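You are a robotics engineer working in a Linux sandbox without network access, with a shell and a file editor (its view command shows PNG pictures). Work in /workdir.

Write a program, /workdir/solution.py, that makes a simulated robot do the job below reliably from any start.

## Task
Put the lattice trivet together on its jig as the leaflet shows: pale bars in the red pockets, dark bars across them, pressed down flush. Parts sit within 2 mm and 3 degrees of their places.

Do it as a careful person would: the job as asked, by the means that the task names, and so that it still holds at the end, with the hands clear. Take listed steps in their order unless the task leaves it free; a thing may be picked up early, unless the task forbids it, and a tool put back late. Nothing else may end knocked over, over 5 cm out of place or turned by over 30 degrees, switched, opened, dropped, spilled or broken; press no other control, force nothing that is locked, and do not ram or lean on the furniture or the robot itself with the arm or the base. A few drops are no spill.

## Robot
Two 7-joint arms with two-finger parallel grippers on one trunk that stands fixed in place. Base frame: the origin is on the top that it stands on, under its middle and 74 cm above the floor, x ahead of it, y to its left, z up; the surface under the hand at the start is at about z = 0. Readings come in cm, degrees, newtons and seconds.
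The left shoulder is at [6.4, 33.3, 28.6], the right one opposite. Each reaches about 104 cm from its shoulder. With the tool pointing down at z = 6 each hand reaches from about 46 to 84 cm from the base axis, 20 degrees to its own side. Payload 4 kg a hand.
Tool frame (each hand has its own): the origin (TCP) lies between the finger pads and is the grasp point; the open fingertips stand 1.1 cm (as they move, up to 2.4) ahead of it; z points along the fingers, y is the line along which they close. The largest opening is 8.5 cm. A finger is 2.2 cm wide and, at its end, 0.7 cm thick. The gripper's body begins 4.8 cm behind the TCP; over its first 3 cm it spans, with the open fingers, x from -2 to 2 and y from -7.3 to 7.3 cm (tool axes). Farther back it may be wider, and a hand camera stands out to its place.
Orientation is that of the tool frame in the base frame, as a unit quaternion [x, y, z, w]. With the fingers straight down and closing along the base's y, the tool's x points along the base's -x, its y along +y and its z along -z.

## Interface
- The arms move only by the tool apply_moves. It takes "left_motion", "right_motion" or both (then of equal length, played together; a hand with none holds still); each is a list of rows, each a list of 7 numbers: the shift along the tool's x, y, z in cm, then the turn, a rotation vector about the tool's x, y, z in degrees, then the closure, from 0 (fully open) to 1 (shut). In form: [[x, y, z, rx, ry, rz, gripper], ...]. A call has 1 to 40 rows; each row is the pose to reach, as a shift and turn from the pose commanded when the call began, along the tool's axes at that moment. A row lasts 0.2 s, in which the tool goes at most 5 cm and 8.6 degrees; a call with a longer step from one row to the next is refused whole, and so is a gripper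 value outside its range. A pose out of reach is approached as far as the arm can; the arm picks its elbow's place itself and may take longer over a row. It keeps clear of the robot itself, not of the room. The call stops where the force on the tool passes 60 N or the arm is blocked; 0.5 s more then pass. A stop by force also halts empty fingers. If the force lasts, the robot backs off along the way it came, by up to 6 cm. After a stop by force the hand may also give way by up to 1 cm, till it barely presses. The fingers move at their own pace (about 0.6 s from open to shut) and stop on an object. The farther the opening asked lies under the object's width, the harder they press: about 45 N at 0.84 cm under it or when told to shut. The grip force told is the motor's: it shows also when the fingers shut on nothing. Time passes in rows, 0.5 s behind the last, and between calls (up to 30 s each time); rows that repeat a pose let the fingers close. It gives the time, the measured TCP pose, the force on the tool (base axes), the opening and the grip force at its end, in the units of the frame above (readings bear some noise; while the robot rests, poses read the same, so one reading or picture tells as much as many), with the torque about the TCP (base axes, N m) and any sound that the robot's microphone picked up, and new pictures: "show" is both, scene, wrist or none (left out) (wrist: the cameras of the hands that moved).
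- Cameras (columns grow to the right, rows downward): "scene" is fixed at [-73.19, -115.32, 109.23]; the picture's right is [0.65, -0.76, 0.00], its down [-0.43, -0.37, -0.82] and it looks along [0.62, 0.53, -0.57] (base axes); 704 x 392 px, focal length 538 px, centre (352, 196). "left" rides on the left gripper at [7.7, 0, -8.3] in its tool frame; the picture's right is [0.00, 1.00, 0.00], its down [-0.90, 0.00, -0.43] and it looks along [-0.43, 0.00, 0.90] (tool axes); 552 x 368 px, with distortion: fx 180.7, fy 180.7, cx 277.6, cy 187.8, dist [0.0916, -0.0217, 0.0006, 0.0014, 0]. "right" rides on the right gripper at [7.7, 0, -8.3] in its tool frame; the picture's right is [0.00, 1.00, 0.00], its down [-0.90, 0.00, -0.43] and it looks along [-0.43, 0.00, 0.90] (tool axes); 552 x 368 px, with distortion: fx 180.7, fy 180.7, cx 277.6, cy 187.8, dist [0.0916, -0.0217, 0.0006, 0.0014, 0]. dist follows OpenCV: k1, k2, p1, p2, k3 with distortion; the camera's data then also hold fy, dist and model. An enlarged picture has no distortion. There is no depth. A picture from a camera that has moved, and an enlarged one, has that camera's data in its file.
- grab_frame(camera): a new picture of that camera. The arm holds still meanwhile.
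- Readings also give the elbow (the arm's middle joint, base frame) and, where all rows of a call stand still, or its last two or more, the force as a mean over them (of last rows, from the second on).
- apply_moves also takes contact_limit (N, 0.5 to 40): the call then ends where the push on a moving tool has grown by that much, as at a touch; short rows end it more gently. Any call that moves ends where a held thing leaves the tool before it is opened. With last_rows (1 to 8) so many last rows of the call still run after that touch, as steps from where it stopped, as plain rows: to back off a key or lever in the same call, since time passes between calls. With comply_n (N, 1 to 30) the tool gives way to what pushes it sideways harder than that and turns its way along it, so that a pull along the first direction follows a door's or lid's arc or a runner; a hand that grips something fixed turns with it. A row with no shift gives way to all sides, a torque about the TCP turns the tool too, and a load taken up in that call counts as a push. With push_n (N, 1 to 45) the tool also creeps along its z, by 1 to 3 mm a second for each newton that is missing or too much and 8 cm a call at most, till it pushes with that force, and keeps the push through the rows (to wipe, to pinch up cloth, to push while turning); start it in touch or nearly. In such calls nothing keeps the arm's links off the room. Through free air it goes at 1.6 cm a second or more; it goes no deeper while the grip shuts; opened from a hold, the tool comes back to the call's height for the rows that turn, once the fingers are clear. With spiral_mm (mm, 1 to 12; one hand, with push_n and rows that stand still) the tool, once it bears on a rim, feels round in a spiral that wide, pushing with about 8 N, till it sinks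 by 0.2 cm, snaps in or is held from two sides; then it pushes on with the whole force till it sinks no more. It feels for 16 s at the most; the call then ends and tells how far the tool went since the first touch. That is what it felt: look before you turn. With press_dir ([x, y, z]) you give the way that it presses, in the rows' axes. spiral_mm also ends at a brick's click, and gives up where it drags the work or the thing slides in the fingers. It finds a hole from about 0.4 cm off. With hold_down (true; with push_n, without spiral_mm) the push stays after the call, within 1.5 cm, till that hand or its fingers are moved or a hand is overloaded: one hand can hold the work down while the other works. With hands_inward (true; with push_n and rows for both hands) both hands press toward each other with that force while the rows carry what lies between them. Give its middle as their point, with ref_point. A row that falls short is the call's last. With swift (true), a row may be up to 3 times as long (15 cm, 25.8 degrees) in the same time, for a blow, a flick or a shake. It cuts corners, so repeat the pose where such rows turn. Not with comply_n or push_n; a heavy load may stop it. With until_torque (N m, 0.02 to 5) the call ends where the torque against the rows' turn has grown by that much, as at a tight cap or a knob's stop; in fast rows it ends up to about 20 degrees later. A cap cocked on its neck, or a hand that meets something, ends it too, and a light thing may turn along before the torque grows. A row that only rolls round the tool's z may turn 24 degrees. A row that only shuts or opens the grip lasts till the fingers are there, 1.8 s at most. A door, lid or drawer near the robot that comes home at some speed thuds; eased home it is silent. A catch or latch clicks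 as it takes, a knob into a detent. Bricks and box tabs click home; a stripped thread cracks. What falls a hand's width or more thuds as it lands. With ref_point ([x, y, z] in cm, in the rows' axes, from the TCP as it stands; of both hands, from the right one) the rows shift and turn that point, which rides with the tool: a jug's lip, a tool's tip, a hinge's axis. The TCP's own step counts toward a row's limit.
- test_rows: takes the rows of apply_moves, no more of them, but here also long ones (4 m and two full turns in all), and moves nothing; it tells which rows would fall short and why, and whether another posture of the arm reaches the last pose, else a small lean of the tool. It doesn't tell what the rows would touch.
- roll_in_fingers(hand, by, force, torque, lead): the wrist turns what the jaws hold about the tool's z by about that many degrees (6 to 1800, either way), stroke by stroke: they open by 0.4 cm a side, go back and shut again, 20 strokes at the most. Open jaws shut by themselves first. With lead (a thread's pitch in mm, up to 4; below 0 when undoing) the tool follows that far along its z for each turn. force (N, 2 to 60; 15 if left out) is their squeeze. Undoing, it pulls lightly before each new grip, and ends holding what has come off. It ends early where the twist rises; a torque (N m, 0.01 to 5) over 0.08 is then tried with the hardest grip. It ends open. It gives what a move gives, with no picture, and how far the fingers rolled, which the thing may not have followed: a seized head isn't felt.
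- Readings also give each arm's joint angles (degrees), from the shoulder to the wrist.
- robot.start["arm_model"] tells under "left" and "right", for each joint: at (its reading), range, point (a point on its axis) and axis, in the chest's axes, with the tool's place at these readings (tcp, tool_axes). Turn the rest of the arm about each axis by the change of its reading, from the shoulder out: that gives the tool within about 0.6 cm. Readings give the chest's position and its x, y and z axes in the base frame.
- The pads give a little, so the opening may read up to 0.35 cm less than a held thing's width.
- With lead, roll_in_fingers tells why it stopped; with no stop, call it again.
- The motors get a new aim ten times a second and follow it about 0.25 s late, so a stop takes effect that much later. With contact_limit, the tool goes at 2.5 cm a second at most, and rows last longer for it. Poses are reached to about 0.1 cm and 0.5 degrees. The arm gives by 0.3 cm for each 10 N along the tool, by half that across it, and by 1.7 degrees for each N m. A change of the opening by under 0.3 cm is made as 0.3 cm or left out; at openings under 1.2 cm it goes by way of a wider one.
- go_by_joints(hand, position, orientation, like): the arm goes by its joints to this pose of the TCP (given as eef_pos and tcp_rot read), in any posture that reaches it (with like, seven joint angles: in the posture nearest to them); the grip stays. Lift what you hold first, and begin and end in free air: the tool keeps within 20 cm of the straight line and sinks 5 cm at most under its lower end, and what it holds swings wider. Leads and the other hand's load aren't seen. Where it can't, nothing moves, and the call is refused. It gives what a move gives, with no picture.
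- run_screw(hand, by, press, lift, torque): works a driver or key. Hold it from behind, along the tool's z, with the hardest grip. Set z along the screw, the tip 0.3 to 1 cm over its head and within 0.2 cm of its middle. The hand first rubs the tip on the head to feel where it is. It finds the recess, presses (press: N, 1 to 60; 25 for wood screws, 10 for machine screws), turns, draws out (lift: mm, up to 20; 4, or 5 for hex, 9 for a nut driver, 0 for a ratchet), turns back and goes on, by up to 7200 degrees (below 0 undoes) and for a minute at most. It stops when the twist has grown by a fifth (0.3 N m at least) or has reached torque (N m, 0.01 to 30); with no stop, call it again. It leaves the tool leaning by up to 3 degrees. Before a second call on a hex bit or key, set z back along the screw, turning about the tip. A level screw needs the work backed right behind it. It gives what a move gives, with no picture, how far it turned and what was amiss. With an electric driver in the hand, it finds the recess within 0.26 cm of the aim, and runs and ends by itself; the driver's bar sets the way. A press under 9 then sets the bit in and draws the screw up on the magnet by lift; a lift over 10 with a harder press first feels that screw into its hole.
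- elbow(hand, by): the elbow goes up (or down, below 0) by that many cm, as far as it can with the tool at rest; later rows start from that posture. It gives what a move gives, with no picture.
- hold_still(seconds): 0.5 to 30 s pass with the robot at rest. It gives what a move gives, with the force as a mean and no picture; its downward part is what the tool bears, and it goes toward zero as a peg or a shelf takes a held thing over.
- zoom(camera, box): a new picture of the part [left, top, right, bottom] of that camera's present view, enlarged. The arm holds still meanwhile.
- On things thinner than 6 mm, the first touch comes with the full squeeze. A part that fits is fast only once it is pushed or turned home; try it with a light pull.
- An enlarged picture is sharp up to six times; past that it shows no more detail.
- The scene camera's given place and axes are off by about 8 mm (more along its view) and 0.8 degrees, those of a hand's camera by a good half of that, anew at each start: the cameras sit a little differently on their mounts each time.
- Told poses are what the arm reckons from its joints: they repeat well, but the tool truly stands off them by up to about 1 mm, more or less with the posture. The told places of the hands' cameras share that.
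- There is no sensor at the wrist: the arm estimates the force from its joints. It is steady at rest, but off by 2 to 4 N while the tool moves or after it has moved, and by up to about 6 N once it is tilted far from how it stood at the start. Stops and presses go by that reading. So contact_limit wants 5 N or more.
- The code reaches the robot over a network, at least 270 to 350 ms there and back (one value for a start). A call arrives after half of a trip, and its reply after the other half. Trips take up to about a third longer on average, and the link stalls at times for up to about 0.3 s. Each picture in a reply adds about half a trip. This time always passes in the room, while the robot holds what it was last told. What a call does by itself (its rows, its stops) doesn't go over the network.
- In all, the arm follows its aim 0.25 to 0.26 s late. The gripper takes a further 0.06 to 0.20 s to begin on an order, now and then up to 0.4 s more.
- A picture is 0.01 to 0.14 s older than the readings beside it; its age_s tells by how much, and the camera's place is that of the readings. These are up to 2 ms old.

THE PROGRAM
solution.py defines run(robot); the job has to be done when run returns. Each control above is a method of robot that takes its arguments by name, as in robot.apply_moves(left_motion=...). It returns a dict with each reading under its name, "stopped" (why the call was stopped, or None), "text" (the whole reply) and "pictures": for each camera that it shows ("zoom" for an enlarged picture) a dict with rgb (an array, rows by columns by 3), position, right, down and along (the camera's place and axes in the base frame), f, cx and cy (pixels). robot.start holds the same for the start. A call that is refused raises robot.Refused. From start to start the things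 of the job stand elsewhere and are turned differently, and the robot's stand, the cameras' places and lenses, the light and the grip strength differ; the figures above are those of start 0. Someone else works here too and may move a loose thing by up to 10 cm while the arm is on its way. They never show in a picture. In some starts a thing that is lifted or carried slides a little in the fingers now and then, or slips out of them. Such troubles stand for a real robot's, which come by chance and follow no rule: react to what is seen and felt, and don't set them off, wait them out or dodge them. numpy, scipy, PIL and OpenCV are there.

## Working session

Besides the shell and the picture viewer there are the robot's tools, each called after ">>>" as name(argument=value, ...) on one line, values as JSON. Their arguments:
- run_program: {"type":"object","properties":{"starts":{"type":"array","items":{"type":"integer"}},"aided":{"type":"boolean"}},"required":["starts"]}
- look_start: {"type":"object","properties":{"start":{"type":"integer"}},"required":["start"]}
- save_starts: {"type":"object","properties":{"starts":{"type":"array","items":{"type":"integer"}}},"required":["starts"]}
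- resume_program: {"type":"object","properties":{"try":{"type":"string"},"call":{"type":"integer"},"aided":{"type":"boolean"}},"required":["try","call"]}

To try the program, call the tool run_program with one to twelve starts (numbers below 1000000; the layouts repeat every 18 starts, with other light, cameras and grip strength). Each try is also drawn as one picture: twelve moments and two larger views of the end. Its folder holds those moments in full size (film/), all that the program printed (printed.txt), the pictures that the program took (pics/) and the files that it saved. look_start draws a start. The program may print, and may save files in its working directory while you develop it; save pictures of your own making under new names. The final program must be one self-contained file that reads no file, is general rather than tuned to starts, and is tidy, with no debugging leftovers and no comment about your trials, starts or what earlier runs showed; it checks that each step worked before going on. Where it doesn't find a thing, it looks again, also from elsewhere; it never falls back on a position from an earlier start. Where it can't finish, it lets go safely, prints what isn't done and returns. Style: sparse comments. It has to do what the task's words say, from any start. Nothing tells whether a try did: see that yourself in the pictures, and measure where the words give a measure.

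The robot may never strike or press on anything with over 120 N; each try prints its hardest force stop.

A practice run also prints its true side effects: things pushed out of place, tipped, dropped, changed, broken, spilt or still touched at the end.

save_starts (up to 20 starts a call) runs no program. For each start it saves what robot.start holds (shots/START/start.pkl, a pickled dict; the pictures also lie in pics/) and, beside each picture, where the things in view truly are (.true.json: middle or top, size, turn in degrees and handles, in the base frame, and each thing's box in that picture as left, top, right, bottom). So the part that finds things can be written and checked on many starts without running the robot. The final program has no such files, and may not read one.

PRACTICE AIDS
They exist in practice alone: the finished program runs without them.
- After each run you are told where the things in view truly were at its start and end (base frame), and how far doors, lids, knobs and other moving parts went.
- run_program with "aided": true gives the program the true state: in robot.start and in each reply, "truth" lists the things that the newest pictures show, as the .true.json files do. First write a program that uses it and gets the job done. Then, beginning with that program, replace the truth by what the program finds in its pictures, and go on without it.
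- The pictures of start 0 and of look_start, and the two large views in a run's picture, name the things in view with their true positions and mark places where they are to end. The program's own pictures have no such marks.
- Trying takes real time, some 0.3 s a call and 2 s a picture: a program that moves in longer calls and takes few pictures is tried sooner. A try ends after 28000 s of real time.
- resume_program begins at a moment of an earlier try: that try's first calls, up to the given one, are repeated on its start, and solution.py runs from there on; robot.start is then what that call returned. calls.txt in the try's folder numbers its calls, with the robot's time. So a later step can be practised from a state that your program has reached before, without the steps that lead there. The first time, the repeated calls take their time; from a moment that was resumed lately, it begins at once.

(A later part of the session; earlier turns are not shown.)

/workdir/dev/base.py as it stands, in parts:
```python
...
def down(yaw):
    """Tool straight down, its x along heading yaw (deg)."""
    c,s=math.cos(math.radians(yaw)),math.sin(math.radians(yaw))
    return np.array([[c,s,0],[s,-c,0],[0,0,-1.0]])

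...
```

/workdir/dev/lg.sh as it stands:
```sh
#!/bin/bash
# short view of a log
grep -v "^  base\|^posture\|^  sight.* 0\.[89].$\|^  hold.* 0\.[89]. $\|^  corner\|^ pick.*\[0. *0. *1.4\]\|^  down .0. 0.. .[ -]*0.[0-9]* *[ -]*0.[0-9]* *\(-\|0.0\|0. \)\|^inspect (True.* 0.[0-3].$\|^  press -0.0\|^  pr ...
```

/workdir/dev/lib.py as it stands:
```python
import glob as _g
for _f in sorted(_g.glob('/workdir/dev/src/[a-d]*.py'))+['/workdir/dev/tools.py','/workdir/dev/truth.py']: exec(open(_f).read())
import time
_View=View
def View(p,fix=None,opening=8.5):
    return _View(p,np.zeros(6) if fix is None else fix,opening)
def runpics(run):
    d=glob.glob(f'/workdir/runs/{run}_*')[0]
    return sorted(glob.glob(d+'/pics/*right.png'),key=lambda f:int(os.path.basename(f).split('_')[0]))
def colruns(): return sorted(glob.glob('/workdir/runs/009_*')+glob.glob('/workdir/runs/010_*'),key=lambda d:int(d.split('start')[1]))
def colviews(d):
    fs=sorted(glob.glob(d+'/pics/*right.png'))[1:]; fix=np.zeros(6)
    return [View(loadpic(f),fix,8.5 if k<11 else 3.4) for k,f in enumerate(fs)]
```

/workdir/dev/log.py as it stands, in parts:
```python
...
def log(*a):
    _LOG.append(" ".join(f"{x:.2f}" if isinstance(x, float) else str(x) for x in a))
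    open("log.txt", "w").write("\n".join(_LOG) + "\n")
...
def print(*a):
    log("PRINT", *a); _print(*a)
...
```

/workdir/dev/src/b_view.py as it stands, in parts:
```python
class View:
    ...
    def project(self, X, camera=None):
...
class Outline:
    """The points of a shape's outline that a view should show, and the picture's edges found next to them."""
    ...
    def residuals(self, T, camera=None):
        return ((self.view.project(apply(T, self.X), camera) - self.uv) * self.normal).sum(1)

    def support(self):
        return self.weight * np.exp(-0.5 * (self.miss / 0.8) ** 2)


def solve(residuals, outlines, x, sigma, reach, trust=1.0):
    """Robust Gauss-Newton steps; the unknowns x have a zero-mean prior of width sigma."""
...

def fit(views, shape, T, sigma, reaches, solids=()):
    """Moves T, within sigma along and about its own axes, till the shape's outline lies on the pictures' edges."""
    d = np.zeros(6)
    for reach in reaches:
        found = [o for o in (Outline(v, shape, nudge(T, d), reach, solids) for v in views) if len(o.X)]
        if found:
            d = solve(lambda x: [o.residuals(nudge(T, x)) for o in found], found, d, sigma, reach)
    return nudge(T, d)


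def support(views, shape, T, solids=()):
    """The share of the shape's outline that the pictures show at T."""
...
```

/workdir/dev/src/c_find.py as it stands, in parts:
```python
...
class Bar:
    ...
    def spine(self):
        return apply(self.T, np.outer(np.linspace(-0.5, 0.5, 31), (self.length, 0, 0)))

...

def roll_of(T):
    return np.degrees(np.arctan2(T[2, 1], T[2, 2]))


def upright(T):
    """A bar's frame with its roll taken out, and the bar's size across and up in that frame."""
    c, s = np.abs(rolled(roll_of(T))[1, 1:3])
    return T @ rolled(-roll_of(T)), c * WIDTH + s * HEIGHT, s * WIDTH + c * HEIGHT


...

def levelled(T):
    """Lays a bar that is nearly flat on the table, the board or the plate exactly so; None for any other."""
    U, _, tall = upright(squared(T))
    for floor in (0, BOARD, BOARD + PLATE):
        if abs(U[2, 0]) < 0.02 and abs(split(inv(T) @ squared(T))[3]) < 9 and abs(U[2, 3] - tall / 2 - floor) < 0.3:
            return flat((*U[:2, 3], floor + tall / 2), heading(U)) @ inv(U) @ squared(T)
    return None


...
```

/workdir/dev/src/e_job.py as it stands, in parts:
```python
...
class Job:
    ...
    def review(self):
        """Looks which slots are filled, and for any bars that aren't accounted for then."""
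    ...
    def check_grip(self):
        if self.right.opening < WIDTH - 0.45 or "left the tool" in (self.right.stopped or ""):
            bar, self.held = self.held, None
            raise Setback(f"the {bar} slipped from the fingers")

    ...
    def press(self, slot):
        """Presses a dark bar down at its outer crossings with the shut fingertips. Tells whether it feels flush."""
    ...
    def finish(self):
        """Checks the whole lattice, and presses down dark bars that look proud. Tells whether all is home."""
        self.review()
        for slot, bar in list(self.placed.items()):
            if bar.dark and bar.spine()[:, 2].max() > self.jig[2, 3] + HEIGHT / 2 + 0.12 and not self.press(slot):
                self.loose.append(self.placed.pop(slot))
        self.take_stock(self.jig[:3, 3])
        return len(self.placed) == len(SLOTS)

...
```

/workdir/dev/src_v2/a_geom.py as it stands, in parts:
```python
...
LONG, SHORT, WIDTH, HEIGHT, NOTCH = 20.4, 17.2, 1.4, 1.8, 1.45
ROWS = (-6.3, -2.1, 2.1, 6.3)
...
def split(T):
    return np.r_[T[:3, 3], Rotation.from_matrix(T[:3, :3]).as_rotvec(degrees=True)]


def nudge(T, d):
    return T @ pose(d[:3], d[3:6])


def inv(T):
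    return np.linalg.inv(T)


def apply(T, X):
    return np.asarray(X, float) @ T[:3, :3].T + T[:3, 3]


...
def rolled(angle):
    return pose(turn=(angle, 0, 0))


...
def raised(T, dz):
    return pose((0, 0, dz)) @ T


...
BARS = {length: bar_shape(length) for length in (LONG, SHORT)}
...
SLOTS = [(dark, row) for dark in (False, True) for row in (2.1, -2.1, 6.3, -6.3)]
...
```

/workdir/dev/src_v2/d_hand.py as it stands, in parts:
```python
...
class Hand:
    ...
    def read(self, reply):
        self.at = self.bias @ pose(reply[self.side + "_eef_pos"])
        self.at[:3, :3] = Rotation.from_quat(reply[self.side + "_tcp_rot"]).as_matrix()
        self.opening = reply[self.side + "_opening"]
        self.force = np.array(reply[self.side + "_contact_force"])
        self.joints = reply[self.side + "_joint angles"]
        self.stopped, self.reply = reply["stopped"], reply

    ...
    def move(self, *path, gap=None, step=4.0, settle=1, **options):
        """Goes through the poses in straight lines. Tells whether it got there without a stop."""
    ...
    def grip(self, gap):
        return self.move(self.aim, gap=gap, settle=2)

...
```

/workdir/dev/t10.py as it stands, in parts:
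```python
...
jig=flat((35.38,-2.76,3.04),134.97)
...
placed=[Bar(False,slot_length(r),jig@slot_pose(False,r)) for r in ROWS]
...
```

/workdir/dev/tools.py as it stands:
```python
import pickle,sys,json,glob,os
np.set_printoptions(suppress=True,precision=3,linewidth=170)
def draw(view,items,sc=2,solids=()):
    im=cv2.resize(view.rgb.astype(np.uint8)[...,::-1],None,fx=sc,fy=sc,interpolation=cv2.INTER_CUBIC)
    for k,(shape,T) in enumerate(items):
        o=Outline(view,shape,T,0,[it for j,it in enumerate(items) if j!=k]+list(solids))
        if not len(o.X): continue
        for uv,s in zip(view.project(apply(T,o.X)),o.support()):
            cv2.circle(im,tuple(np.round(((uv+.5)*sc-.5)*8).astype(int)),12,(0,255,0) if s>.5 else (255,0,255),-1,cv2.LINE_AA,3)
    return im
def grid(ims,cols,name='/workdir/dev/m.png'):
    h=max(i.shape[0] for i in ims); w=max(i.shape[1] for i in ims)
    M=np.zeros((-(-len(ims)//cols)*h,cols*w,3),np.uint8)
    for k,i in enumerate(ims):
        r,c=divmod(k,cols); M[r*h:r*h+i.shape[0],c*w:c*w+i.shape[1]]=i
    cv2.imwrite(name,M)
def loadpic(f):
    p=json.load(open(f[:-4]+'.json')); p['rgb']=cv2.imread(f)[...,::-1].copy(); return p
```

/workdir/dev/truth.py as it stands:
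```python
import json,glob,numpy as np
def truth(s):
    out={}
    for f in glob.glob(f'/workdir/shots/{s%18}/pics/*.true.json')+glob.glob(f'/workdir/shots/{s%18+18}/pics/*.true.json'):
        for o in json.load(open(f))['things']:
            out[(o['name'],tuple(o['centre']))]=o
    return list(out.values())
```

```bash
cd /workdir; grep -v "inspect\|posture" runs/021_start52/log.txt | sed 's/  */ /g; s/\[ /[/g' | cut -c1-130 | sed -n '13,34p'; echo ...; grep -v "inspect\|posture" runs/021_start52/log.txt | sed 's/  */ /g; s/\[ /[/g' | cut -c1-130 | grep -B4 -A8 "1.13"; echo; grep -B7 -A1 "pressed 0.[123]" runs/021_start42/log.txt | sed 's/  */ /g; s/\[ /[/g' | cut -c1-130
```

```text
 base [-0.01 0.01 -0.01 -0.02 -0.01 0.01] miss [-0.02 -0.03 0.99 -0.04 0.07 -0.08]
 down [0. 0.] [0.01 -0.02 0.18 0. 0.07 -0.08] [-0.9 0.4 -0.4]
 corner [0.08 0.03 0.18] [-0.5 -1.2 -0.1]
plan 16.00 [15.19 7.12 2.78] (array([-0., -0., -0.]), np.float64(80.74609907726975)) twist 3.01
 pick long pale bar [15.19 7.12 0.7 -0. 0. 80.75] -90.00 [0. 0. 1.] 2.90
 sight [-0.02 -0.1 0. 0. 0. -0.53] 0.18
PRINT Setback: the long pale bar is no longer where it was
bars [15. 7. 1.] 7 1 short pale[33. 2. 2.3 90. ]-0 long pale[15. 7.2 0.7 80.5]-90 short pale[27.8 2.1 2.3 89.9]-0
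plan 16.40 [14.27 3.02 2.78] (array([-0., -0., -0.]), np.float64(80.46168516992304)) twist 2.69
 pick long pale bar [14.97 7.16 0.7 -0. -0. 80.46] -90.00 [-4.2 0. 1. ] 3.80
 sight [-0.01 -0.12 -0. 0. -0. -0.72] 0.91
 sight [-0.01 0.05 -0. 0. -0. 0.3 ] 0.91
 hold [0.02 0.02 0.02 -0.02 0.05 0.3 ] 0.94 
 hold [0.04 0.29 0.02 0.07 0.07 3.32] 0.85 MOVED
 hold [-0.16 0.02 -0.22 -0.07 0.03 0.05] 0.91 
 hold [-0.01 0.01 0.01 -0.03 -0.03 -0.06] 0.84 
 base [0.01 0.01 -0.03 -0.02 -0.03 -0.04] miss [0.02 -0.01 3.35 -0.16 -0.29 0.21]
 hold [0. 0. 0.01 -0.01 -0. -0.07] 0.82 
 base [-0. 0.01 0. -0.01 0. -0.02] miss [0. -0.02 1.02 -0.14 -0.31 0.2 ]
 down [0. 0.] [0.01 0. -0.01 -0.09 0.11 0.14] [-0.1 0.8 1.5]
 corner [0.08 0.03 0.04] [1.9 -1.9 0.7]
plan 1.40 [32.96 6.24 4.18] (array([-0., -0., -0.]), np.float64(89.95720247641638)) twist 33.85
...
plan 0.00 [31.04 -43.66 4.18] (array([-0., 0., 0.]), np.float64(-0.029676191745773912)) twist 22.78
 pick short dark bar [31.04 -43.66 2.3 -0. 0. -0.03] -180.00 [0. 0. 1.4] 3.40
 sight [0.04 -0.01 0. 0. 0. 0.05] 0.98
 sight [-0. 0.03 0. -0. 0. -0.08] 0.97
 hold [0. -0.02 1.13 -0.07 0.88 0.11] 0.96 MOVED
 set down [-0. -0.09 -0.06 0.34 0.19 -0.19] [33.04 -43.96 2.28 179.94 -0.11 0.01]
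plan 0.00 [33.04 -43.96 4.16] (array([-0. , -0.01, -0. ]), np.float64(-0.0692079155385687)) twist 21.74
 pick short dark bar [33.04 -43.96 2.28 -0. -0.01 -0.07] 179.94 [0. 0. 1.4] 3.40
 sight [0.03 -0.06 0. -0. 0. -0.2 ] 0.98
 sight [0.01 -0.02 0. 0. 0. 0.04] 0.97
 hold [0.02 -0.02 0.01 -0.01 -0.01 -0.11] 0.98 
 hold [0.02 -0.02 0. -0.01 -0. -0.03] 0.88 
 base [0.09 0.09 -0.01 0.02 -0.02 0.14] miss [0.18 0.09 -3.26 -0.17 0.16 0.14]

 sight [0.01 0.01 0. -0. 0. -0.01] 0.95
 hold [0.02 -0.01 0.01 -0.01 0.01 -0.23] 0.98 
 hold [-0.02 -0.01 0.03 0. -0.04 -0.07] 0.93 
 base [0.02 0.05 -0.01 0.02 -0.03 0.01] miss [-0. 0.04 -3.3 0.12 -0. 0.25]
 hold [-0.01 -0.01 0.03 -0. -0.05 -0.03] 0.87 
 base [0.02 0.08 -0.02 0.02 -0.01 -0.02] miss [-0.04 0.02 -2.32 0.12 -0.02 0.26]
 down [0. 0.] [-0.02 0.03 -0.23 0.04 0. 0.15] [0.5 1.4 0.3]
 pressed 0.23 [0.5 1.5 0.6]
 corner [0.01 0.02 0.23] [2.3 2.7 1.3]
--
 sight [0.02 -0.03 0. 0. 0. -0.03] 0.97
 hold [-0. -0.01 0.01 -0. -0.02 0.09] 0.98 
 hold [-0. -0.01 0.02 -0. -0.01 0.02] 0.92 
 base [0.01 0.1 -0.01 0.03 0.02 0.04] miss [-0. -0.06 -3.25 0.11 0.06 -0.06]
 hold [-0. -0.01 0.02 -0. -0.02 0.04] 0.90 
 base [0.04 0.08 -0.01 0.03 0.03 0.04] miss [-0.04 -0.01 -2.28 0.11 0.04 -0.05]
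 down [0. 0.] [-0. -0.02 -0.15 0.13 -0.11 0.01] [1.9 2.4 1. ]
 pressed 0.15 [1.6 1.9 0.7]
 corner [-0.01 -0. 0.16] [1.7 4.3 0.2]
```

```bash
cd /workdir; for s in 42 40 39; do tail -22 runs/021_start$s/log.txt | grep "inspect (True\| press " | sed 's/  */ /g' | tr '\n' ';'; echo; done; python - <<'E'
exec(open('dev/lib.py').read())
d='runs/021_start52'
L=np.loadtxt(d+'/looks.txt'); H=pickle.load(open(d+'/slides.pkl','rb'))
fs=sorted(glob.glob(d+'/pics/*right.png'),key=lambda f:int(os.path.basename(f).split('_')[0]))[1:]
ims=[]
for k in (5,8,9,10):
    i,length,T,S,n=H[k]; v=View(loadpic(fs[i]),L[i,7:13].copy(),L[i,6])
    print(k,i,split(S))
    ims.append(draw(v,[(BARS[round(length,1)],S)],2)[0:620,300:800])
grid(ims,4); m=cv2.imread('dev/m.png'); cv2.imwrite('dev/m.png',cv2.resize(m,None,fx=.75,fy=.75,interpolation=cv2.INTER_AREA))
E
```

```text
inspect (True, 2.1) [0.04, 0.04, 0.11] 0.89;inspect (True, -2.1) [0.02, 0.03, 0.12] 0.84;inspect (True, 6.3) [0.03, 0.04, 0.09] 0.88;inspect (True, -6.3) [0.05, 0.06, 0.07] 0.87;
inspect (True, 2.1) [0.02, 0.03, 0.02] 0.91;inspect (True, -2.1) [0.04, 0.03, 0.05] 0.88;inspect (True, 6.3) [0.02, 0.04, 0.05] 0.91;inspect (True, -6.3) [0.04, 0.04, 0.07] 0.89;
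inspect (True, 2.1) [0.03, 0.01, 0.09] 0.87;inspect (True, -2.1) [0.06, 0.0, 0.09] 0.87;inspect (True, 6.3) [0.04, 0.0, 0.12] 0.85;inspect (True, -6.3) [0.03, 0.03, 0.13] 0.87;
5 16 [ 15.188   7.106   0.804 -73.053 -62.702  62.019]
8 25 [ 14.896   7.184   7.24  -73.339 -62.16   62.121]
9 26 [ 32.979  -8.877  14.681 -37.56  -84.235  37.67 ]
10 27 [ 32.936  -8.74   14.458  32.579 -32.855  85.825]
```

View /workdir/dev/m.png

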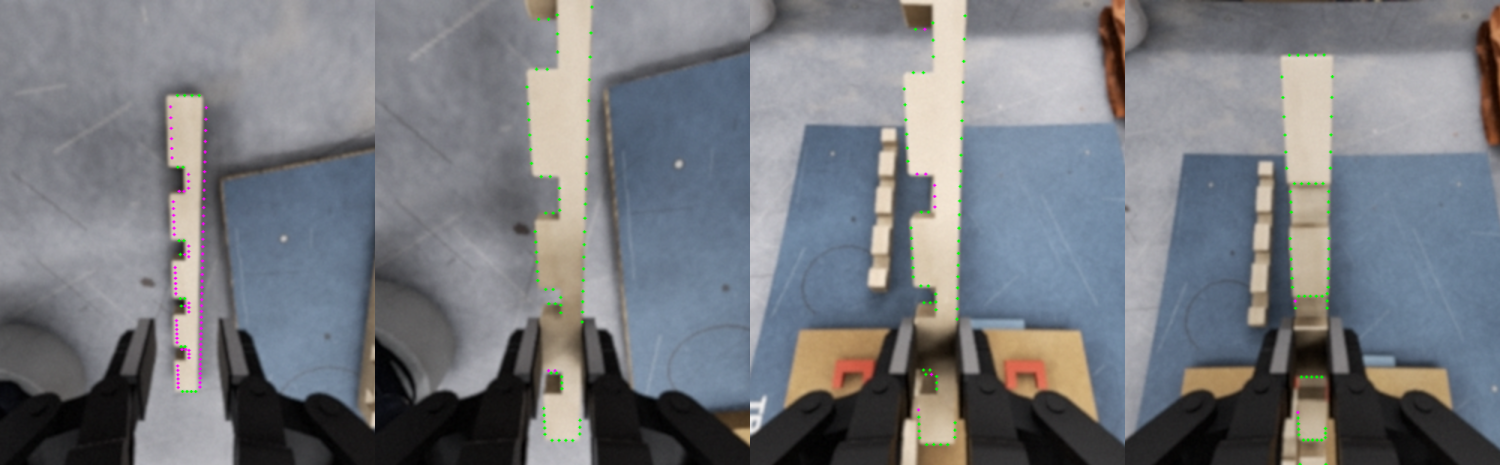

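```bash
cd /workdir; python - <<'E'
def rep(a,b,n=1):
    global s
    assert s.count(a)>=1,a
    s=s.replace(a,b,n)
def between(a,b,new):
    global s
    i=s.index(a); j=s.index(b,i); s=s[:i]+new+s[j:]
p='dev/src/b_view.py'; s=open(p).read()
between('def fit(','def support','''def fit(views, shape, T, sigma, reaches, solids=()):
    """Moves T, within sigma along and about its upright axes, till the shape's outline lies on the pictures' edges."""
    U, roll, d = upright(T)[0], rolled(roll_of(T)), np.zeros(6)
    for reach in reaches:
        found = [o for o in (Outline(v, shape, nudge(U, d) @ roll, reach, solids) for v in views) if len(o.X)]
        if found:
            d = solve(lambda x: [o.residuals(nudge(U, x) @ roll) for o in found], found, d, sigma, reach)
    return nudge(U, d) @ roll


''')
open(p,'w').write(s)
p='dev/src/c_find.py'; s=open(p).read()
i=s.index('def roll_of'); j=s.index('def levelled'); moved=s[i:j]; s=s[:i]+s[j:]
open(p,'w').write(s)
p='dev/src/a_geom.py'; s=open(p).read()
rep('MOUNT = ',moved+'MOUNT = ')
open(p,'w').write(s)
p='dev/src/e_job.py'; s=open(p).read()
rep('''        """Checks the whole lattice, and presses down dark bars that look proud. Tells whether all is home."""
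        self.review()
        for slot, bar in list(self.placed.items()):
            if bar.dark and bar.spine()[:, 2].max() > self.jig[2, 3] + HEIGHT / 2 + 0.12 and not self.press(slot):
                self.loose.append(self.placed.pop(slot))
''','''        """Checks the whole lattice and presses the dark bars down. Tells whether all is home."""
        self.review()
        if len(self.placed) == len(SLOTS):
            for slot in SLOTS[len(ROWS):]:
                if not self.press(slot):
                    self.loose.append(self.placed.pop(slot))
''')
open(p,'w').write(s)
E
cat > dev/xdrop.py <<'E'

_rng, _drops, _carry = None, [0], Job.carry
def _dropping(self, *path, **options):
    global _rng
    if _rng is None:
        _rng = np.random.default_rng(int(self.robot.start["pictures"]["right"]["rgb"].sum()))
    right = self.right
    poses = right.poses(path, 1.0)
    near = [T for T in poses if (np.abs(apply(inv(self.jig), T[:3, 3])[:2]) < (17, 16)).all()]
    if near and _drops[0] < 5 and _rng.random() < (0.45 if len(poses) > 6 else 0.1):
        _drops[0] += 1
        T = near[_rng.integers(len(near))]
        right.move(T, **options)
        log("TESTDROP", self.held, split(inv(self.jig) @ right.at @ self.hold), len(self.placed))
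        right.grip(3.5); right.move(raised(right.aim, 3)); right.grip(0)
        self.check_grip()
    _carry(self, *path, **options)
Job.carry = _dropping
E
dev/build.sh xdrop.py; python -c "import solution"; python dev/t10.py 2>&1 | tail -20 | cut -c1-200
```

```text
0 8 0.14 0.16 0.14 0.16 0.11 0.11 0.12 0.16 22s
1 8 0.10 0.09 0.11 0.03 0.01 0.13 0.07 0.09 24s
2 7 0.01 0.05 0.03 0.05 0.04 0.07 0.04 40s
3 8 0.07 0.07 0.06 0.08 0.05 0.06 0.02 0.05 24s
4 8 0.08 0.07 0.07 0.08 0.05 0.05 0.01 0.12 23s
8 8 0.07 0.10 0.06 0.12 0.08 0.09 0.08 0.17 23s
9 8 0.20 0.16 0.01 0.13 0.09 0.07 0.04 0.13 22s
10 8 0.08 0.03 0.05 0.03 0.01 0.05 0.02 0.05 20s
12 4 0.06 0.04 0.02 0.12 54s
13 8 0.15 0.12 0.21 0.24 0.20 0.23 0.26 0.11 22s
15 8 0.14 0.15 0.10 0.10 0.13 0.05 0.10 0.22 20s
16 8 0.09 0.02 0.08 0.08 0.21 0.19 0.17 0.15 13s
29 8 0.18 0.22 0.25 0.19 0.26 0.20 0.25 0.11 13s
32 8 0.06 0.16 0.04 0.11 0.05 0.08 0.13 0.08 13s
long dark bar [33.853 -1.396  5.159  0.055 -0.134 44.875] -129.23516081075977
13.963137865066528
short dark bar [ 49.379 -19.665   2.3    -0.      0.     44.494] -180.0
long dark bar [33.85  -1.379  5.147  0.15  -0.364 44.837] -131.57130272946944
10.658119440078735
```

>>> run_program(starts=[54,55,57,59])

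```text
start 54: the program ran to its end; ended at 1414 s after 651 calls; force stops 0; side effects: none; picture: runs/022_start54/film.png
truly, at the start (base frame, cm): short maple bar middle [22.7, 2.0, 2.3], turned -90.0 degrees; long maple bar middle [15.8, 10.7, 2.3], turned 97.0 degrees; long maple bar middle [34.6, 6.0, 2.3], turned -103.0 degrees; short maple bar middle [27.9, 2.0, 2.3], turned -90.0 degrees; short walnut bar middle [26.0, -43.7, 2.3], turned 0.0 degrees; long walnut bar middle [26.0, -38.5, 2.3], turned 0.0 degrees; long walnut bar middle [26.0, -54.1, 2.3], turned 0.0 degrees; short walnut bar middle [26.0, -48.9, 2.3], turned 0.0 degrees; trivet leaflet middle [63.9, -25.9, 13.3], turned -97.0 degrees; orange t-shirt middle [65.0, -64.8, 4.3], its own corners (two of the hem, then the upper outer ends) [[54.4, -62.6, 0.8], [76.5, -59.8, 1.7], [71.0, -65.3, 0.7], [61.6, -65.2, 0.7]], the middle of its top edge [74.5, -67.6, 0.8], 17% lying open; trivet jig middle [28.0, -22.0, 2.5], turned -90.0 degrees; trivet board middle [30.0, -22.0, 1.1], turned -90.0 degrees; plywood crate middle [65.0, -64.0, 2.8], turned 180.0 degrees; folded orange t-shirt middle [60.2, 23.0, 3.1], turned 91.0 degrees; folded orange t-shirt middle [59.3, 23.7, 1.0], turned 89.0 degrees; toy mallet middle [77.4, 15.1, 1.7], turned 90.0 degrees
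truly, at the end (base frame, cm): short maple bar middle [34.3, -22.0, 3.9], turned 90.0 degrees; long maple bar middle [30.1, -22.0, 3.9], turned 90.0 degrees; long maple bar middle [25.9, -22.0, 3.9], turned -90.0 degrees; short maple bar middle [21.7, -22.0, 3.9], turned -90.0 degrees; short walnut bar middle [27.9, -15.7, 3.9], turned 0.0 degrees; long walnut bar middle [27.9, -19.9, 3.9], turned 0.0 degrees; long walnut bar middle [28.0, -24.1, 3.9], turned 0.0 degrees; short walnut bar middle [28.0, -28.3, 3.9], turned 0.0 degrees; trivet jig middle [28.0, -22.0, 2.5], turned -90.0 degrees; trivet board middle [30.0, -22.0, 1.1], turned -90.0 degrees; trivet leaflet middle [63.9, -25.9, 13.3], turned -97.0 degrees
Setback: the long pale bar is no longer where it was
Setback: the short pale bar slipped from the fingers
Setback: the short pale bar slipped from the fingers
Setback: the short pale bar is no longer where it was
Setback: the short pale bar is no longer where it was
Setback: the short pale bar is no longer where it was
Setback: the short pale bar is no longer where it was
Setback: the short pale bar is no longer where it was
Setback: the short pale bar is no longer where it was
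Setback: the short pale bar is no longer where it was
Setback: the short pale bar is no longer where it was
Setback: the short pale bar is no longer where it was
Setback: the short pale bar is no longer where it was
Setback: the short pale bar is no longer where it was
Setback: the short pale bar is no longer where it was
Setback: the short pale bar is no longer where it was
Setback: the short pale bar is no longer where it was
Setback: the short pale bar is no longer where it was
Setback: the short pale bar is no longer where it was
Setback: the short pale bar slipped from the fingers
Setback: the long dark bar slipped from the fingers
Setback: the short dark bar slipped from the fingers
Not done: only 8 of 8 bars are in

start 55: the program ran to its end; ended at 1155 s after 551 calls; force stops 0; side effects: none; picture: runs/022_start55/film.png
truly, at the start (base frame, cm): short maple bar middle [24.2, 0.1, 2.3], turned 48.0 degrees; long maple bar middle [10.2, 6.5, 2.3], turned 143.0 degrees; long maple bar middle [16.5, 17.6, 2.3], turned 90.0 degrees; short maple bar middle [32.6, 20.6, 2.3], turned 109.0 degrees; short walnut bar middle [52.8, -23.1, 2.3], turned 45.0 degrees; long walnut bar middle [49.1, -19.4, 2.3], turned 45.0 degrees; long walnut bar middle [60.2, -30.5, 2.3], turned 45.0 degrees; short walnut bar middle [56.5, -26.8, 2.3], turned 45.0 degrees; trivet jig middle [38.9, -6.4, 2.5], turned -45.0 degrees; trivet board middle [40.3, -4.9, 1.1], turned -45.0 degrees; trivet leaflet middle [65.1, 14.8, 13.3], turned -46.0 degrees
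truly, at the end (base frame, cm): short maple bar middle [34.4, -10.8, 3.9], turned -45.0 degrees; long maple bar middle [37.4, -7.8, 3.9], turned -45.0 degrees; long maple bar middle [40.4, -4.8, 3.9], turned 135.0 degrees; short maple bar middle [43.3, -1.9, 3.9], turned 135.0 degrees; short walnut bar middle [34.4, -1.9, 3.9], turned 45.0 degrees; long walnut bar middle [37.4, -4.9, 3.9], turned 45.0 degrees; long walnut bar middle [40.4, -7.8, 3.9], turned 45.0 degrees; short walnut bar middle [43.3, -10.8, 3.9], turned 45.0 degrees; trivet jig middle [38.9, -6.3, 2.5], turned -45.0 degrees; trivet board middle [40.3, -4.9, 1.1], turned -45.0 degrees; trivet leaflet middle [65.1, 14.8, 13.3], turned -46.0 degrees; folded orange t-shirt middle [29.9, 48.2, 3.1], turned 136.0 degrees; folded orange t-shirt middle [28.7, 48.1, 1.0], turned 134.0 degrees; toy mallet middle [47.6, 54.8, 1.7], turned 135.0 degrees
Setback: the long pale bar slipped from the fingers
Setback: the long pale bar is no longer where it was
Setback: the long pale bar slipped from the fingers
Setback: the long pale bar slipped from the fingers
Setback: the short pale bar slipped from the fingers
Setback: the short pale bar slipped from the fingers
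Setback: the short pale bar slipped from the fingers
Setback: the short pale bar slipped from the fingers
Setback: the fingers met something
Setback: the fingers met something
Setback: the fingers met something
The trivet is put together.

start 57: the program ran to its end; ended at 1436 s after 691 calls; force stops 0; side effects: none; picture: runs/022_start57/film.png
truly, at the start (base frame, cm): short maple bar middle [27.7, 2.0, 2.3], turned -90.0 degrees; long maple bar middle [22.5, 2.0, 2.3], turned -90.0 degrees; long maple bar middle [35.4, 5.0, 2.3], turned 72.0 degrees; short maple bar middle [46.6, 6.0, 2.3], turned 83.0 degrees; short walnut bar middle [31.0, -43.7, 2.3], turned 0.0 degrees; long walnut bar middle [31.0, -38.5, 2.3], turned 0.0 degrees; long walnut bar middle [31.0, -54.1, 2.3], turned 0.0 degrees; short walnut bar middle [31.0, -48.9, 2.3], turned 0.0 degrees; trivet jig middle [33.0, -22.0, 2.5], turned -90.0 degrees; trivet leaflet middle [66.0, -26.7, 13.3], turned -88.0 degrees; trivet board middle [35.0, -22.0, 1.1], turned -90.0 degrees; orange t-shirt middle [70.0, -64.8, 4.3], its own corners (two of the hem, then the upper outer ends) [[59.4, -62.6, 0.8], [81.5, -59.8, 1.7], [76.0, -65.3, 0.7], [66.6, -65.2, 0.7]], the middle of its top edge [79.5, -67.6, 0.8], 17% lying open; plywood crate middle [70.0, -64.0, 2.8], turned 180.0 degrees
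truly, at the end (base frame, cm): short maple bar middle [39.3, -22.0, 3.9], turned -90.0 degrees; long maple bar middle [30.9, -22.0, 3.9], turned -90.0 degrees; long maple bar middle [35.1, -22.0, 3.9], turned -90.0 degrees; short maple bar middle [26.7, -22.0, 3.9], turned 90.0 degrees; short walnut bar middle [33.0, -15.7, 3.9], turned 0.0 degrees; long walnut bar middle [33.0, -19.9, 3.9], turned 0.0 degrees; long walnut bar middle [33.0, -24.1, 3.9], turned 0.0 degrees; short walnut bar middle [32.1, -36.5, 2.1], turned 1.0 degrees; trivet jig middle [33.0, -22.0, 2.5], turned -90.0 degrees; trivet board middle [35.0, -22.0, 1.1], turned -90.0 degrees; trivet leaflet middle [66.0, -26.7, 13.3], turned -88.0 degrees; packing cloth middle [64.9, 63.1, 14.1], its own corners [[78.5, 47.4, 14.1], [78.7, 77.5, 14.1], [52.3, 78.3, 14.1], [52.1, 48.2, 14.1]], 100% lying open
Setback: the long pale bar slipped from the fingers
Setback: the long pale bar slipped from the fingers
Setback: the long pale bar is no longer where it was
Setback: the long pale bar is no longer where it was
Setback: the long pale bar is no longer where it was
Setback: the short pale bar slipped from the fingers
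Setback: the short pale bar slipped from the fingers
Setback: the short pale bar slipped from the fingers
Setback: the short dark bar slipped from the fingers
Setback: the fingers met something
Setback: the fingers met something
Setback: the fingers met something
Setback: the fingers met something
Setback: the fingers met something
Setback: the fingers met something
Setback: the fingers met something
Setback: the fingers met something
Setback: the fingers met something
Setback: the fingers met something
Setback: the fingers met something
Setback: the fingers met something
Not done: only 7 of 8 bars are in

start 59: the program ran to its end; ended at 1031 s after 435 calls; force stops 0; side effects: none; picture: runs/022_start59/film.png
truly, at the start (base frame, cm): short maple bar middle [14.6, 10.4, 2.3], turned -45.0 degrees; long maple bar middle [11.0, 6.7, 2.3], turned -45.0 degrees; long maple bar middle [24.7, 20.2, 2.3], turned 98.0 degrees; short maple bar middle [18.3, 14.1, 2.3], turned -45.0 degrees; short walnut bar middle [49.3, -19.6, 2.3], turned 45.0 degrees; long walnut bar middle [45.6, -15.9, 2.3], turned 45.0 degrees; long walnut bar middle [56.6, -26.9, 2.3], turned 45.0 degrees; short walnut bar middle [53.0, -23.3, 2.3], turned 45.0 degrees; trivet leaflet middle [57.0, 26.5, 13.3], turned -49.0 degrees; trivet board middle [36.8, -1.4, 1.1], turned -45.0 degrees; trivet jig middle [35.4, -2.8, 2.5], turned -45.0 degrees
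truly, at the end (base frame, cm): short maple bar middle [39.7, 1.6, 3.9], turned -45.0 degrees; long maple bar middle [33.8, -4.3, 3.9], turned -45.0 degrees; long maple bar middle [36.7, -1.3, 3.9], turned -45.0 degrees; short maple bar middle [30.8, -7.3, 3.9], turned -45.0 degrees; short walnut bar middle [30.8, 1.6, 3.9], turned 45.0 degrees; long walnut bar middle [33.8, -1.3, 3.9], turned 45.0 degrees; long walnut bar middle [36.7, -4.3, 3.9], turned 45.0 degrees; short walnut bar middle [39.7, -7.3, 3.9], turned 45.0 degrees; trivet jig middle [35.3, -2.8, 2.5], turned -45.0 degrees; trivet board middle [36.8, -1.4, 1.1], turned -45.0 degrees; folded orange t-shirt middle [26.3, 51.8, 3.1], turned 136.0 degrees; folded orange t-shirt middle [25.1, 51.6, 1.0], turned 134.0 degrees; toy mallet middle [44.0, 58.3, 1.7], turned 135.0 degrees; trivet leaflet middle [57.0, 26.5, 13.3], turned -49.0 degrees
Setback: the long pale bar slipped from the fingers
Setback: the long pale bar slipped from the fingers
Setback: the long pale bar slipped from the fingers
Setback: the long pale bar is no longer where it was
Setback: the long dark bar slipped from the fingers
Setback: the long dark bar slipped from the fingers
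Setback: the long dark bar slipped from the fingers
The trivet is put together.
```

```bash
cd /workdir; sed -i 's/\\|^  corner/\\|^  corner\\|^inspect (False.* 0.[0-2].$\\|^  press 0.0\\|left the tool\\|^plan\\|^inspect (True.* 0.4.$/' dev/lg.sh; echo == 54;  dev/lg.sh runs/022_start54 130 | sed -n '9,34p'; echo == 57; dev/lg.sh runs/022_start57 130 | tail -n +3 | grep -A14 "TESTDROP" | awk '!s[$0]++' | head -64
```

```text
== 54
TESTDROP short pale bar [10.55 3.64 4.14 0.15 -0.04 0.01] 2
PRINT Setback: the short pale bar slipped from the fingers
bars [24. -7. 12.] 6 2 short pale[22.6 2. 2.3 89.7]-0 short pale[23.4 -10.9 4. 69.8]-3
 pick short pale bar [23.42 -10.91 4. -6.76 9.65 69.75] -2.87 [2.1 -14. 1.47] 3.49
TESTDROP short pale bar [6.15 -3.31 4.2 -0.1 0.1 -0.23] 3
PRINT Setback: the short pale bar slipped from the fingers
bars [31. -16. 12.] 5 3 short pale[31.7 -16.1 4.2 92.9]112
 pick short pale bar [31.67 -16.09 4.22 2.31 -2.2 92.95] 111.80 [7.5 0. 1.57] 4.19
 sight [0.05 0.02 0.06 -0. 0.11 -0.04] 0.62
 sight [0.02 -0.01 -0.03 -0. 0.12 -0.05] 0.54
PRINT Setback: the short pale bar is no longer where it was
bars [32. -16. 4.] 5 3 short pale[31.7 -16.1 4.2 92.9]114
 pick short pale bar [31.67 -16.08 4.24 2.31 -2.2 92.93] 113.77 [-7.5 0. 1.61] 4.21
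 sight [0.04 -0. -0. -0. 0.13 -0.06] 0.57
PRINT Setback: the short pale bar is no longer where it was
bars [32. -16. 4.] 5 3 short pale[31.7 -16.1 4.2 93.1]114
 pick short pale bar [31.65 -16.09 4.22 1.9 -1.8 93.1 ] 113.72 [7.5 7. 1.61] 4.21
 sight [0.07 0.02 0.04 -0. 0.13 -0.06] 0.58
PRINT Setback: the short pale bar is no longer where it was
bars [32. -16. 4.] 5 3 short pale[31.7 -16.1 4.3 93.1]114
 pick short pale bar [31.67 -16.07 4.28 1.86 -1.76 93.15] 113.98 [7.5 -7. 1.61] 4.21
 sight [0.08 0.01 0.02 -0. -0.09 0.04] 0.59
PRINT Setback: the short pale bar is no longer where it was
bars [32. -16. 4.] 5 3 short pale[31.7 -16.1 4.2 93.1]108
 pick short pale bar [31.72 -16.07 4.23 1.86 -1.76 93.11] 107.57 [7.5 0. 1.48] 4.14
 sight [0.01 0. 0. -0. 0.01 -0. ] 0.66
== 57
TESTDROP long pale bar [13.54 -2.27 4.2 0.07 0.08 -8.97] 1
PRINT Setback: the long pale bar slipped from the fingers
bars [35. -9. 12.] 7 1 short pale[46.6 6. 2.3 83.1]0 short pale[27.7 2. 2.3 90.1]-0 long pale[35.8 -8.5 3.7 72.5]92
 pick long pale bar [35.79 -8.51 3.75 -6.05 8.22 72.54] 92.48 [0. 0. 1.08] 3.86
TESTDROP long pale bar [12.82 -1.91 7.24 90.77 -4.24 -14.01] 1
bars [35. -9. 15.] 7 1 short pale[46.6 6. 2.3 83.1]0 short pale[27.7 1.9 2.3 90.3]0 long pale[34.5 -8.2 4. 81.3]109
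 pick long pale bar [34.51 -8.2 3.99 -6.97 8.09 81.29] 109.05 [0. 0. 1.51] 4.16
 sight [-0.03 0.01 0.03 -0. 0.23 -0.08] 0.49
PRINT Setback: the long pale bar is no longer where it was
bars [35. -8. 4.] 7 1 short pale[46.6 6. 2.3 83.1]0 short pale[27.7 1.9 2.3 90.2]-0 long pale[34.5 -8.2 4. 81.3]109
 pick long pale bar [34.49 -8.19 3.99 -6.98 8.1 81.27] 108.93 [4.2 0. 1.51] 4.16
 sight [-0.05 0.02 0.05 -0. 0.37 -0.13] 0.53
bars [34. -8. 4.] 7 1 short pale[46.6 6. 2.3 83.1]0 short pale[27.7 2. 2.3 90.2]-0 long pale[34.5 -8.2 4. 81.3]109
 pick long pale bar [34.52 -8.18 4.01 -7.03 8.16 81.28] 108.90 [0. 7. 1.51] 4.16
 sight [0.01 0.01 0.03 -0. 0.1 -0.03] 0.58
bars [35. -8. 4.] 7 1 short pale[46.6 6. 2.3 83.1]0 short pale[27.7 1.9 2.3 90.3]-0 long pale[34. -8.2 2.1 77.7]90
--
TESTDROP short pale bar [12.66 -9.6 4.2 -0.08 0. -6.85] 3
PRINT Setback: the short pale bar slipped from the fingers
bars [43. -9. 12.] 5 3 short pale[42.5 -8.9 3.7 82. ]-1
bars [33. -22. 3.] 6 2 long dark[31. -38.6 2.3 0.1]180 short pale[42.5 -8.9 3.7 82. ]-1 short pale[26.6 -21.8 4.1 90. ]-0
 pick short pale bar [26.64 -21.83 4.14 1.37 -1.36 90.04] -0.34 [4.2 0. 1.41] 3.41
 set down [-0. 0.01 0.01 -0.01 0.12 0.13] [28.99 -5.04 2.29 0.01 0.01 0.01]
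 pick short pale bar [42.49 -8.9 3.68 -6.6 7.57 81.96] -0.57 [4.2 0. 1.41] 3.42
TESTDROP short pale bar [4.74 0.59 4.68 0.15 3.33 -3.01] 2
bars [33. -13. 12.] 6 2 short pale[29. -5. 2.3 -0.1]-0 short pale[33.1 -17.4 4. 89.2]62
 pick short pale bar [33.05 -17.42 4.01 0.32 -0.33 89.19] 62.29 [7.5 -7. 1.68] 4.24
 hold [0.13 0.93 0.06 0. 0.08 -7.15] 0.92 MOVED
 hold [-0. 0.01 0. -0. -0.01 -0.02] 0.72 
TESTDROP short pale bar [0.37 6.55 4.44 0.2 -0.21 -8.07] 2
bars [27. -18. 12.] 6 2 short pale[29. -5. 2.3 -0.1]0 short pale[24.9 -21.4 4. 79.8]-91
inspect (False, 6.3) [0.01, 0.1, 0.2] 0.36
 pick short pale bar [24.88 -21.36 4.02 1.54 -1.84 79.8 ] -90.87 [4.2 -7. 1.03] 3.82
PRINT Setback: the short dark bar slipped from the fingers
bars [32. -34. 9.] 1 7 short dark[32.2 -36.5 2.1 1.9]90
 pick short dark bar [32.16 -36.49 2.1 0. 0. 1.88] 90.00 [7.5 0. 1. ] 2.90
PRINT Setback: the fingers met something
bars [32. -37. 2.] 1 7 short dark[32.2 -36.5 2.1 1.7]90
 pick short dark bar [32.15 -36.51 2.1 0. 0. 1.69] 90.00 [7.5 7. 1. ] 2.90
 pick short dark bar [32.18 -36.52 2.1 0. 0. 1.7 ] 90.00 [7.5 -7. 1. ] 2.90
```

```bash
cd /workdir; cat > dev/show.py <<'E'
exec(open('/workdir/dev/lib.py').read())
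def load(d):
    L=np.loadtxt(d+'/looks.txt'); H=pickle.load(open(d+'/slides.pkl','rb'))
    fs=sorted(glob.glob(d+'/pics/*right.png'),key=lambda f:int(os.path.basename(f).split('_')[0]))[1:]
    return L,H,(lambda i: View(loadpic(fs[i]),L[i,7:13].copy(),L[i,6]))
def crop(v,S,length,sc=3,r=(125,95),marks=True):
    im=draw(v,[(BARS[round(length,1)],S)] if marks else [],sc); c=v.project(S[:3,3])
    x=int(np.clip(c[0],r[0],552-r[0])); y=int(np.clip(c[1],r[1],368-r[1]))
    return im[int((y-r[1])*sc):int((y+r[1])*sc),int((x-r[0])*sc):int((x+r[0])*sc)]
E
python - <<'E'
exec(open('/workdir/dev/show.py').read())
ims=[]
for d,p in (('runs/022_start54',(31.67,-16.08)),('runs/022_start57',(34.5,-8.2)),('runs/022_start57',(32.15,-36.5))):
    L,H,V=load(d)
    hs=[h for h in H if h[4] and np.linalg.norm(h[3][:2,3]-p)<.3]
    i,length,T,S,n=hs[0]; print(i,split(S))
    ims.append(crop(V(i),S,length,2.4,(80,110)))
    j=i-1 if d.endswith('57') else i-2
    ims.append(crop(V(j),S,length,3.3,(80,80)))
grid([ims[k] for k in (0,2,4,1,3,5)],3)
E
dev/lg.sh runs/022_start55 130 | grep -B3 "met some" | head -12
```

```text
52 [ 31.725 -16.034   4.225  85.163  86.896  61.873]
34 [34.54  -8.234  3.995 81.162 79.389 45.454]
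139 [ 32.166 -36.545   2.1    89.994   1.203   1.203]
PRINT Setback: the short pale bar slipped from the fingers
bars [33. -9. 18.] 6 2 short pale[25.7 -12.6 2.3 133. ]-180
 pick short pale bar [25.69 -12.63 2.3 -0. -0. 133. ] -180.00 [2.1 0. 1.4] 3.40
PRINT Setback: the fingers met something
bars [26. -13. 2.] 6 2 short pale[25.8 -12.6 2.3 132.8]-180
 pick short pale bar [25.77 -12.64 2.3 0. -0. 132.77] -180.00 [4.2 0. 1.4] 3.40
PRINT Setback: the fingers met something
bars [26. -13. 2.] 6 2 short pale[25.8 -12.6 2.3 132.7]-180
 pick short pale bar [25.79 -12.62 2.3 -0. 0. 132.69] -180.00 [-2.1 0. 1.4] 3.40
PRINT Setback: the fingers met something
```

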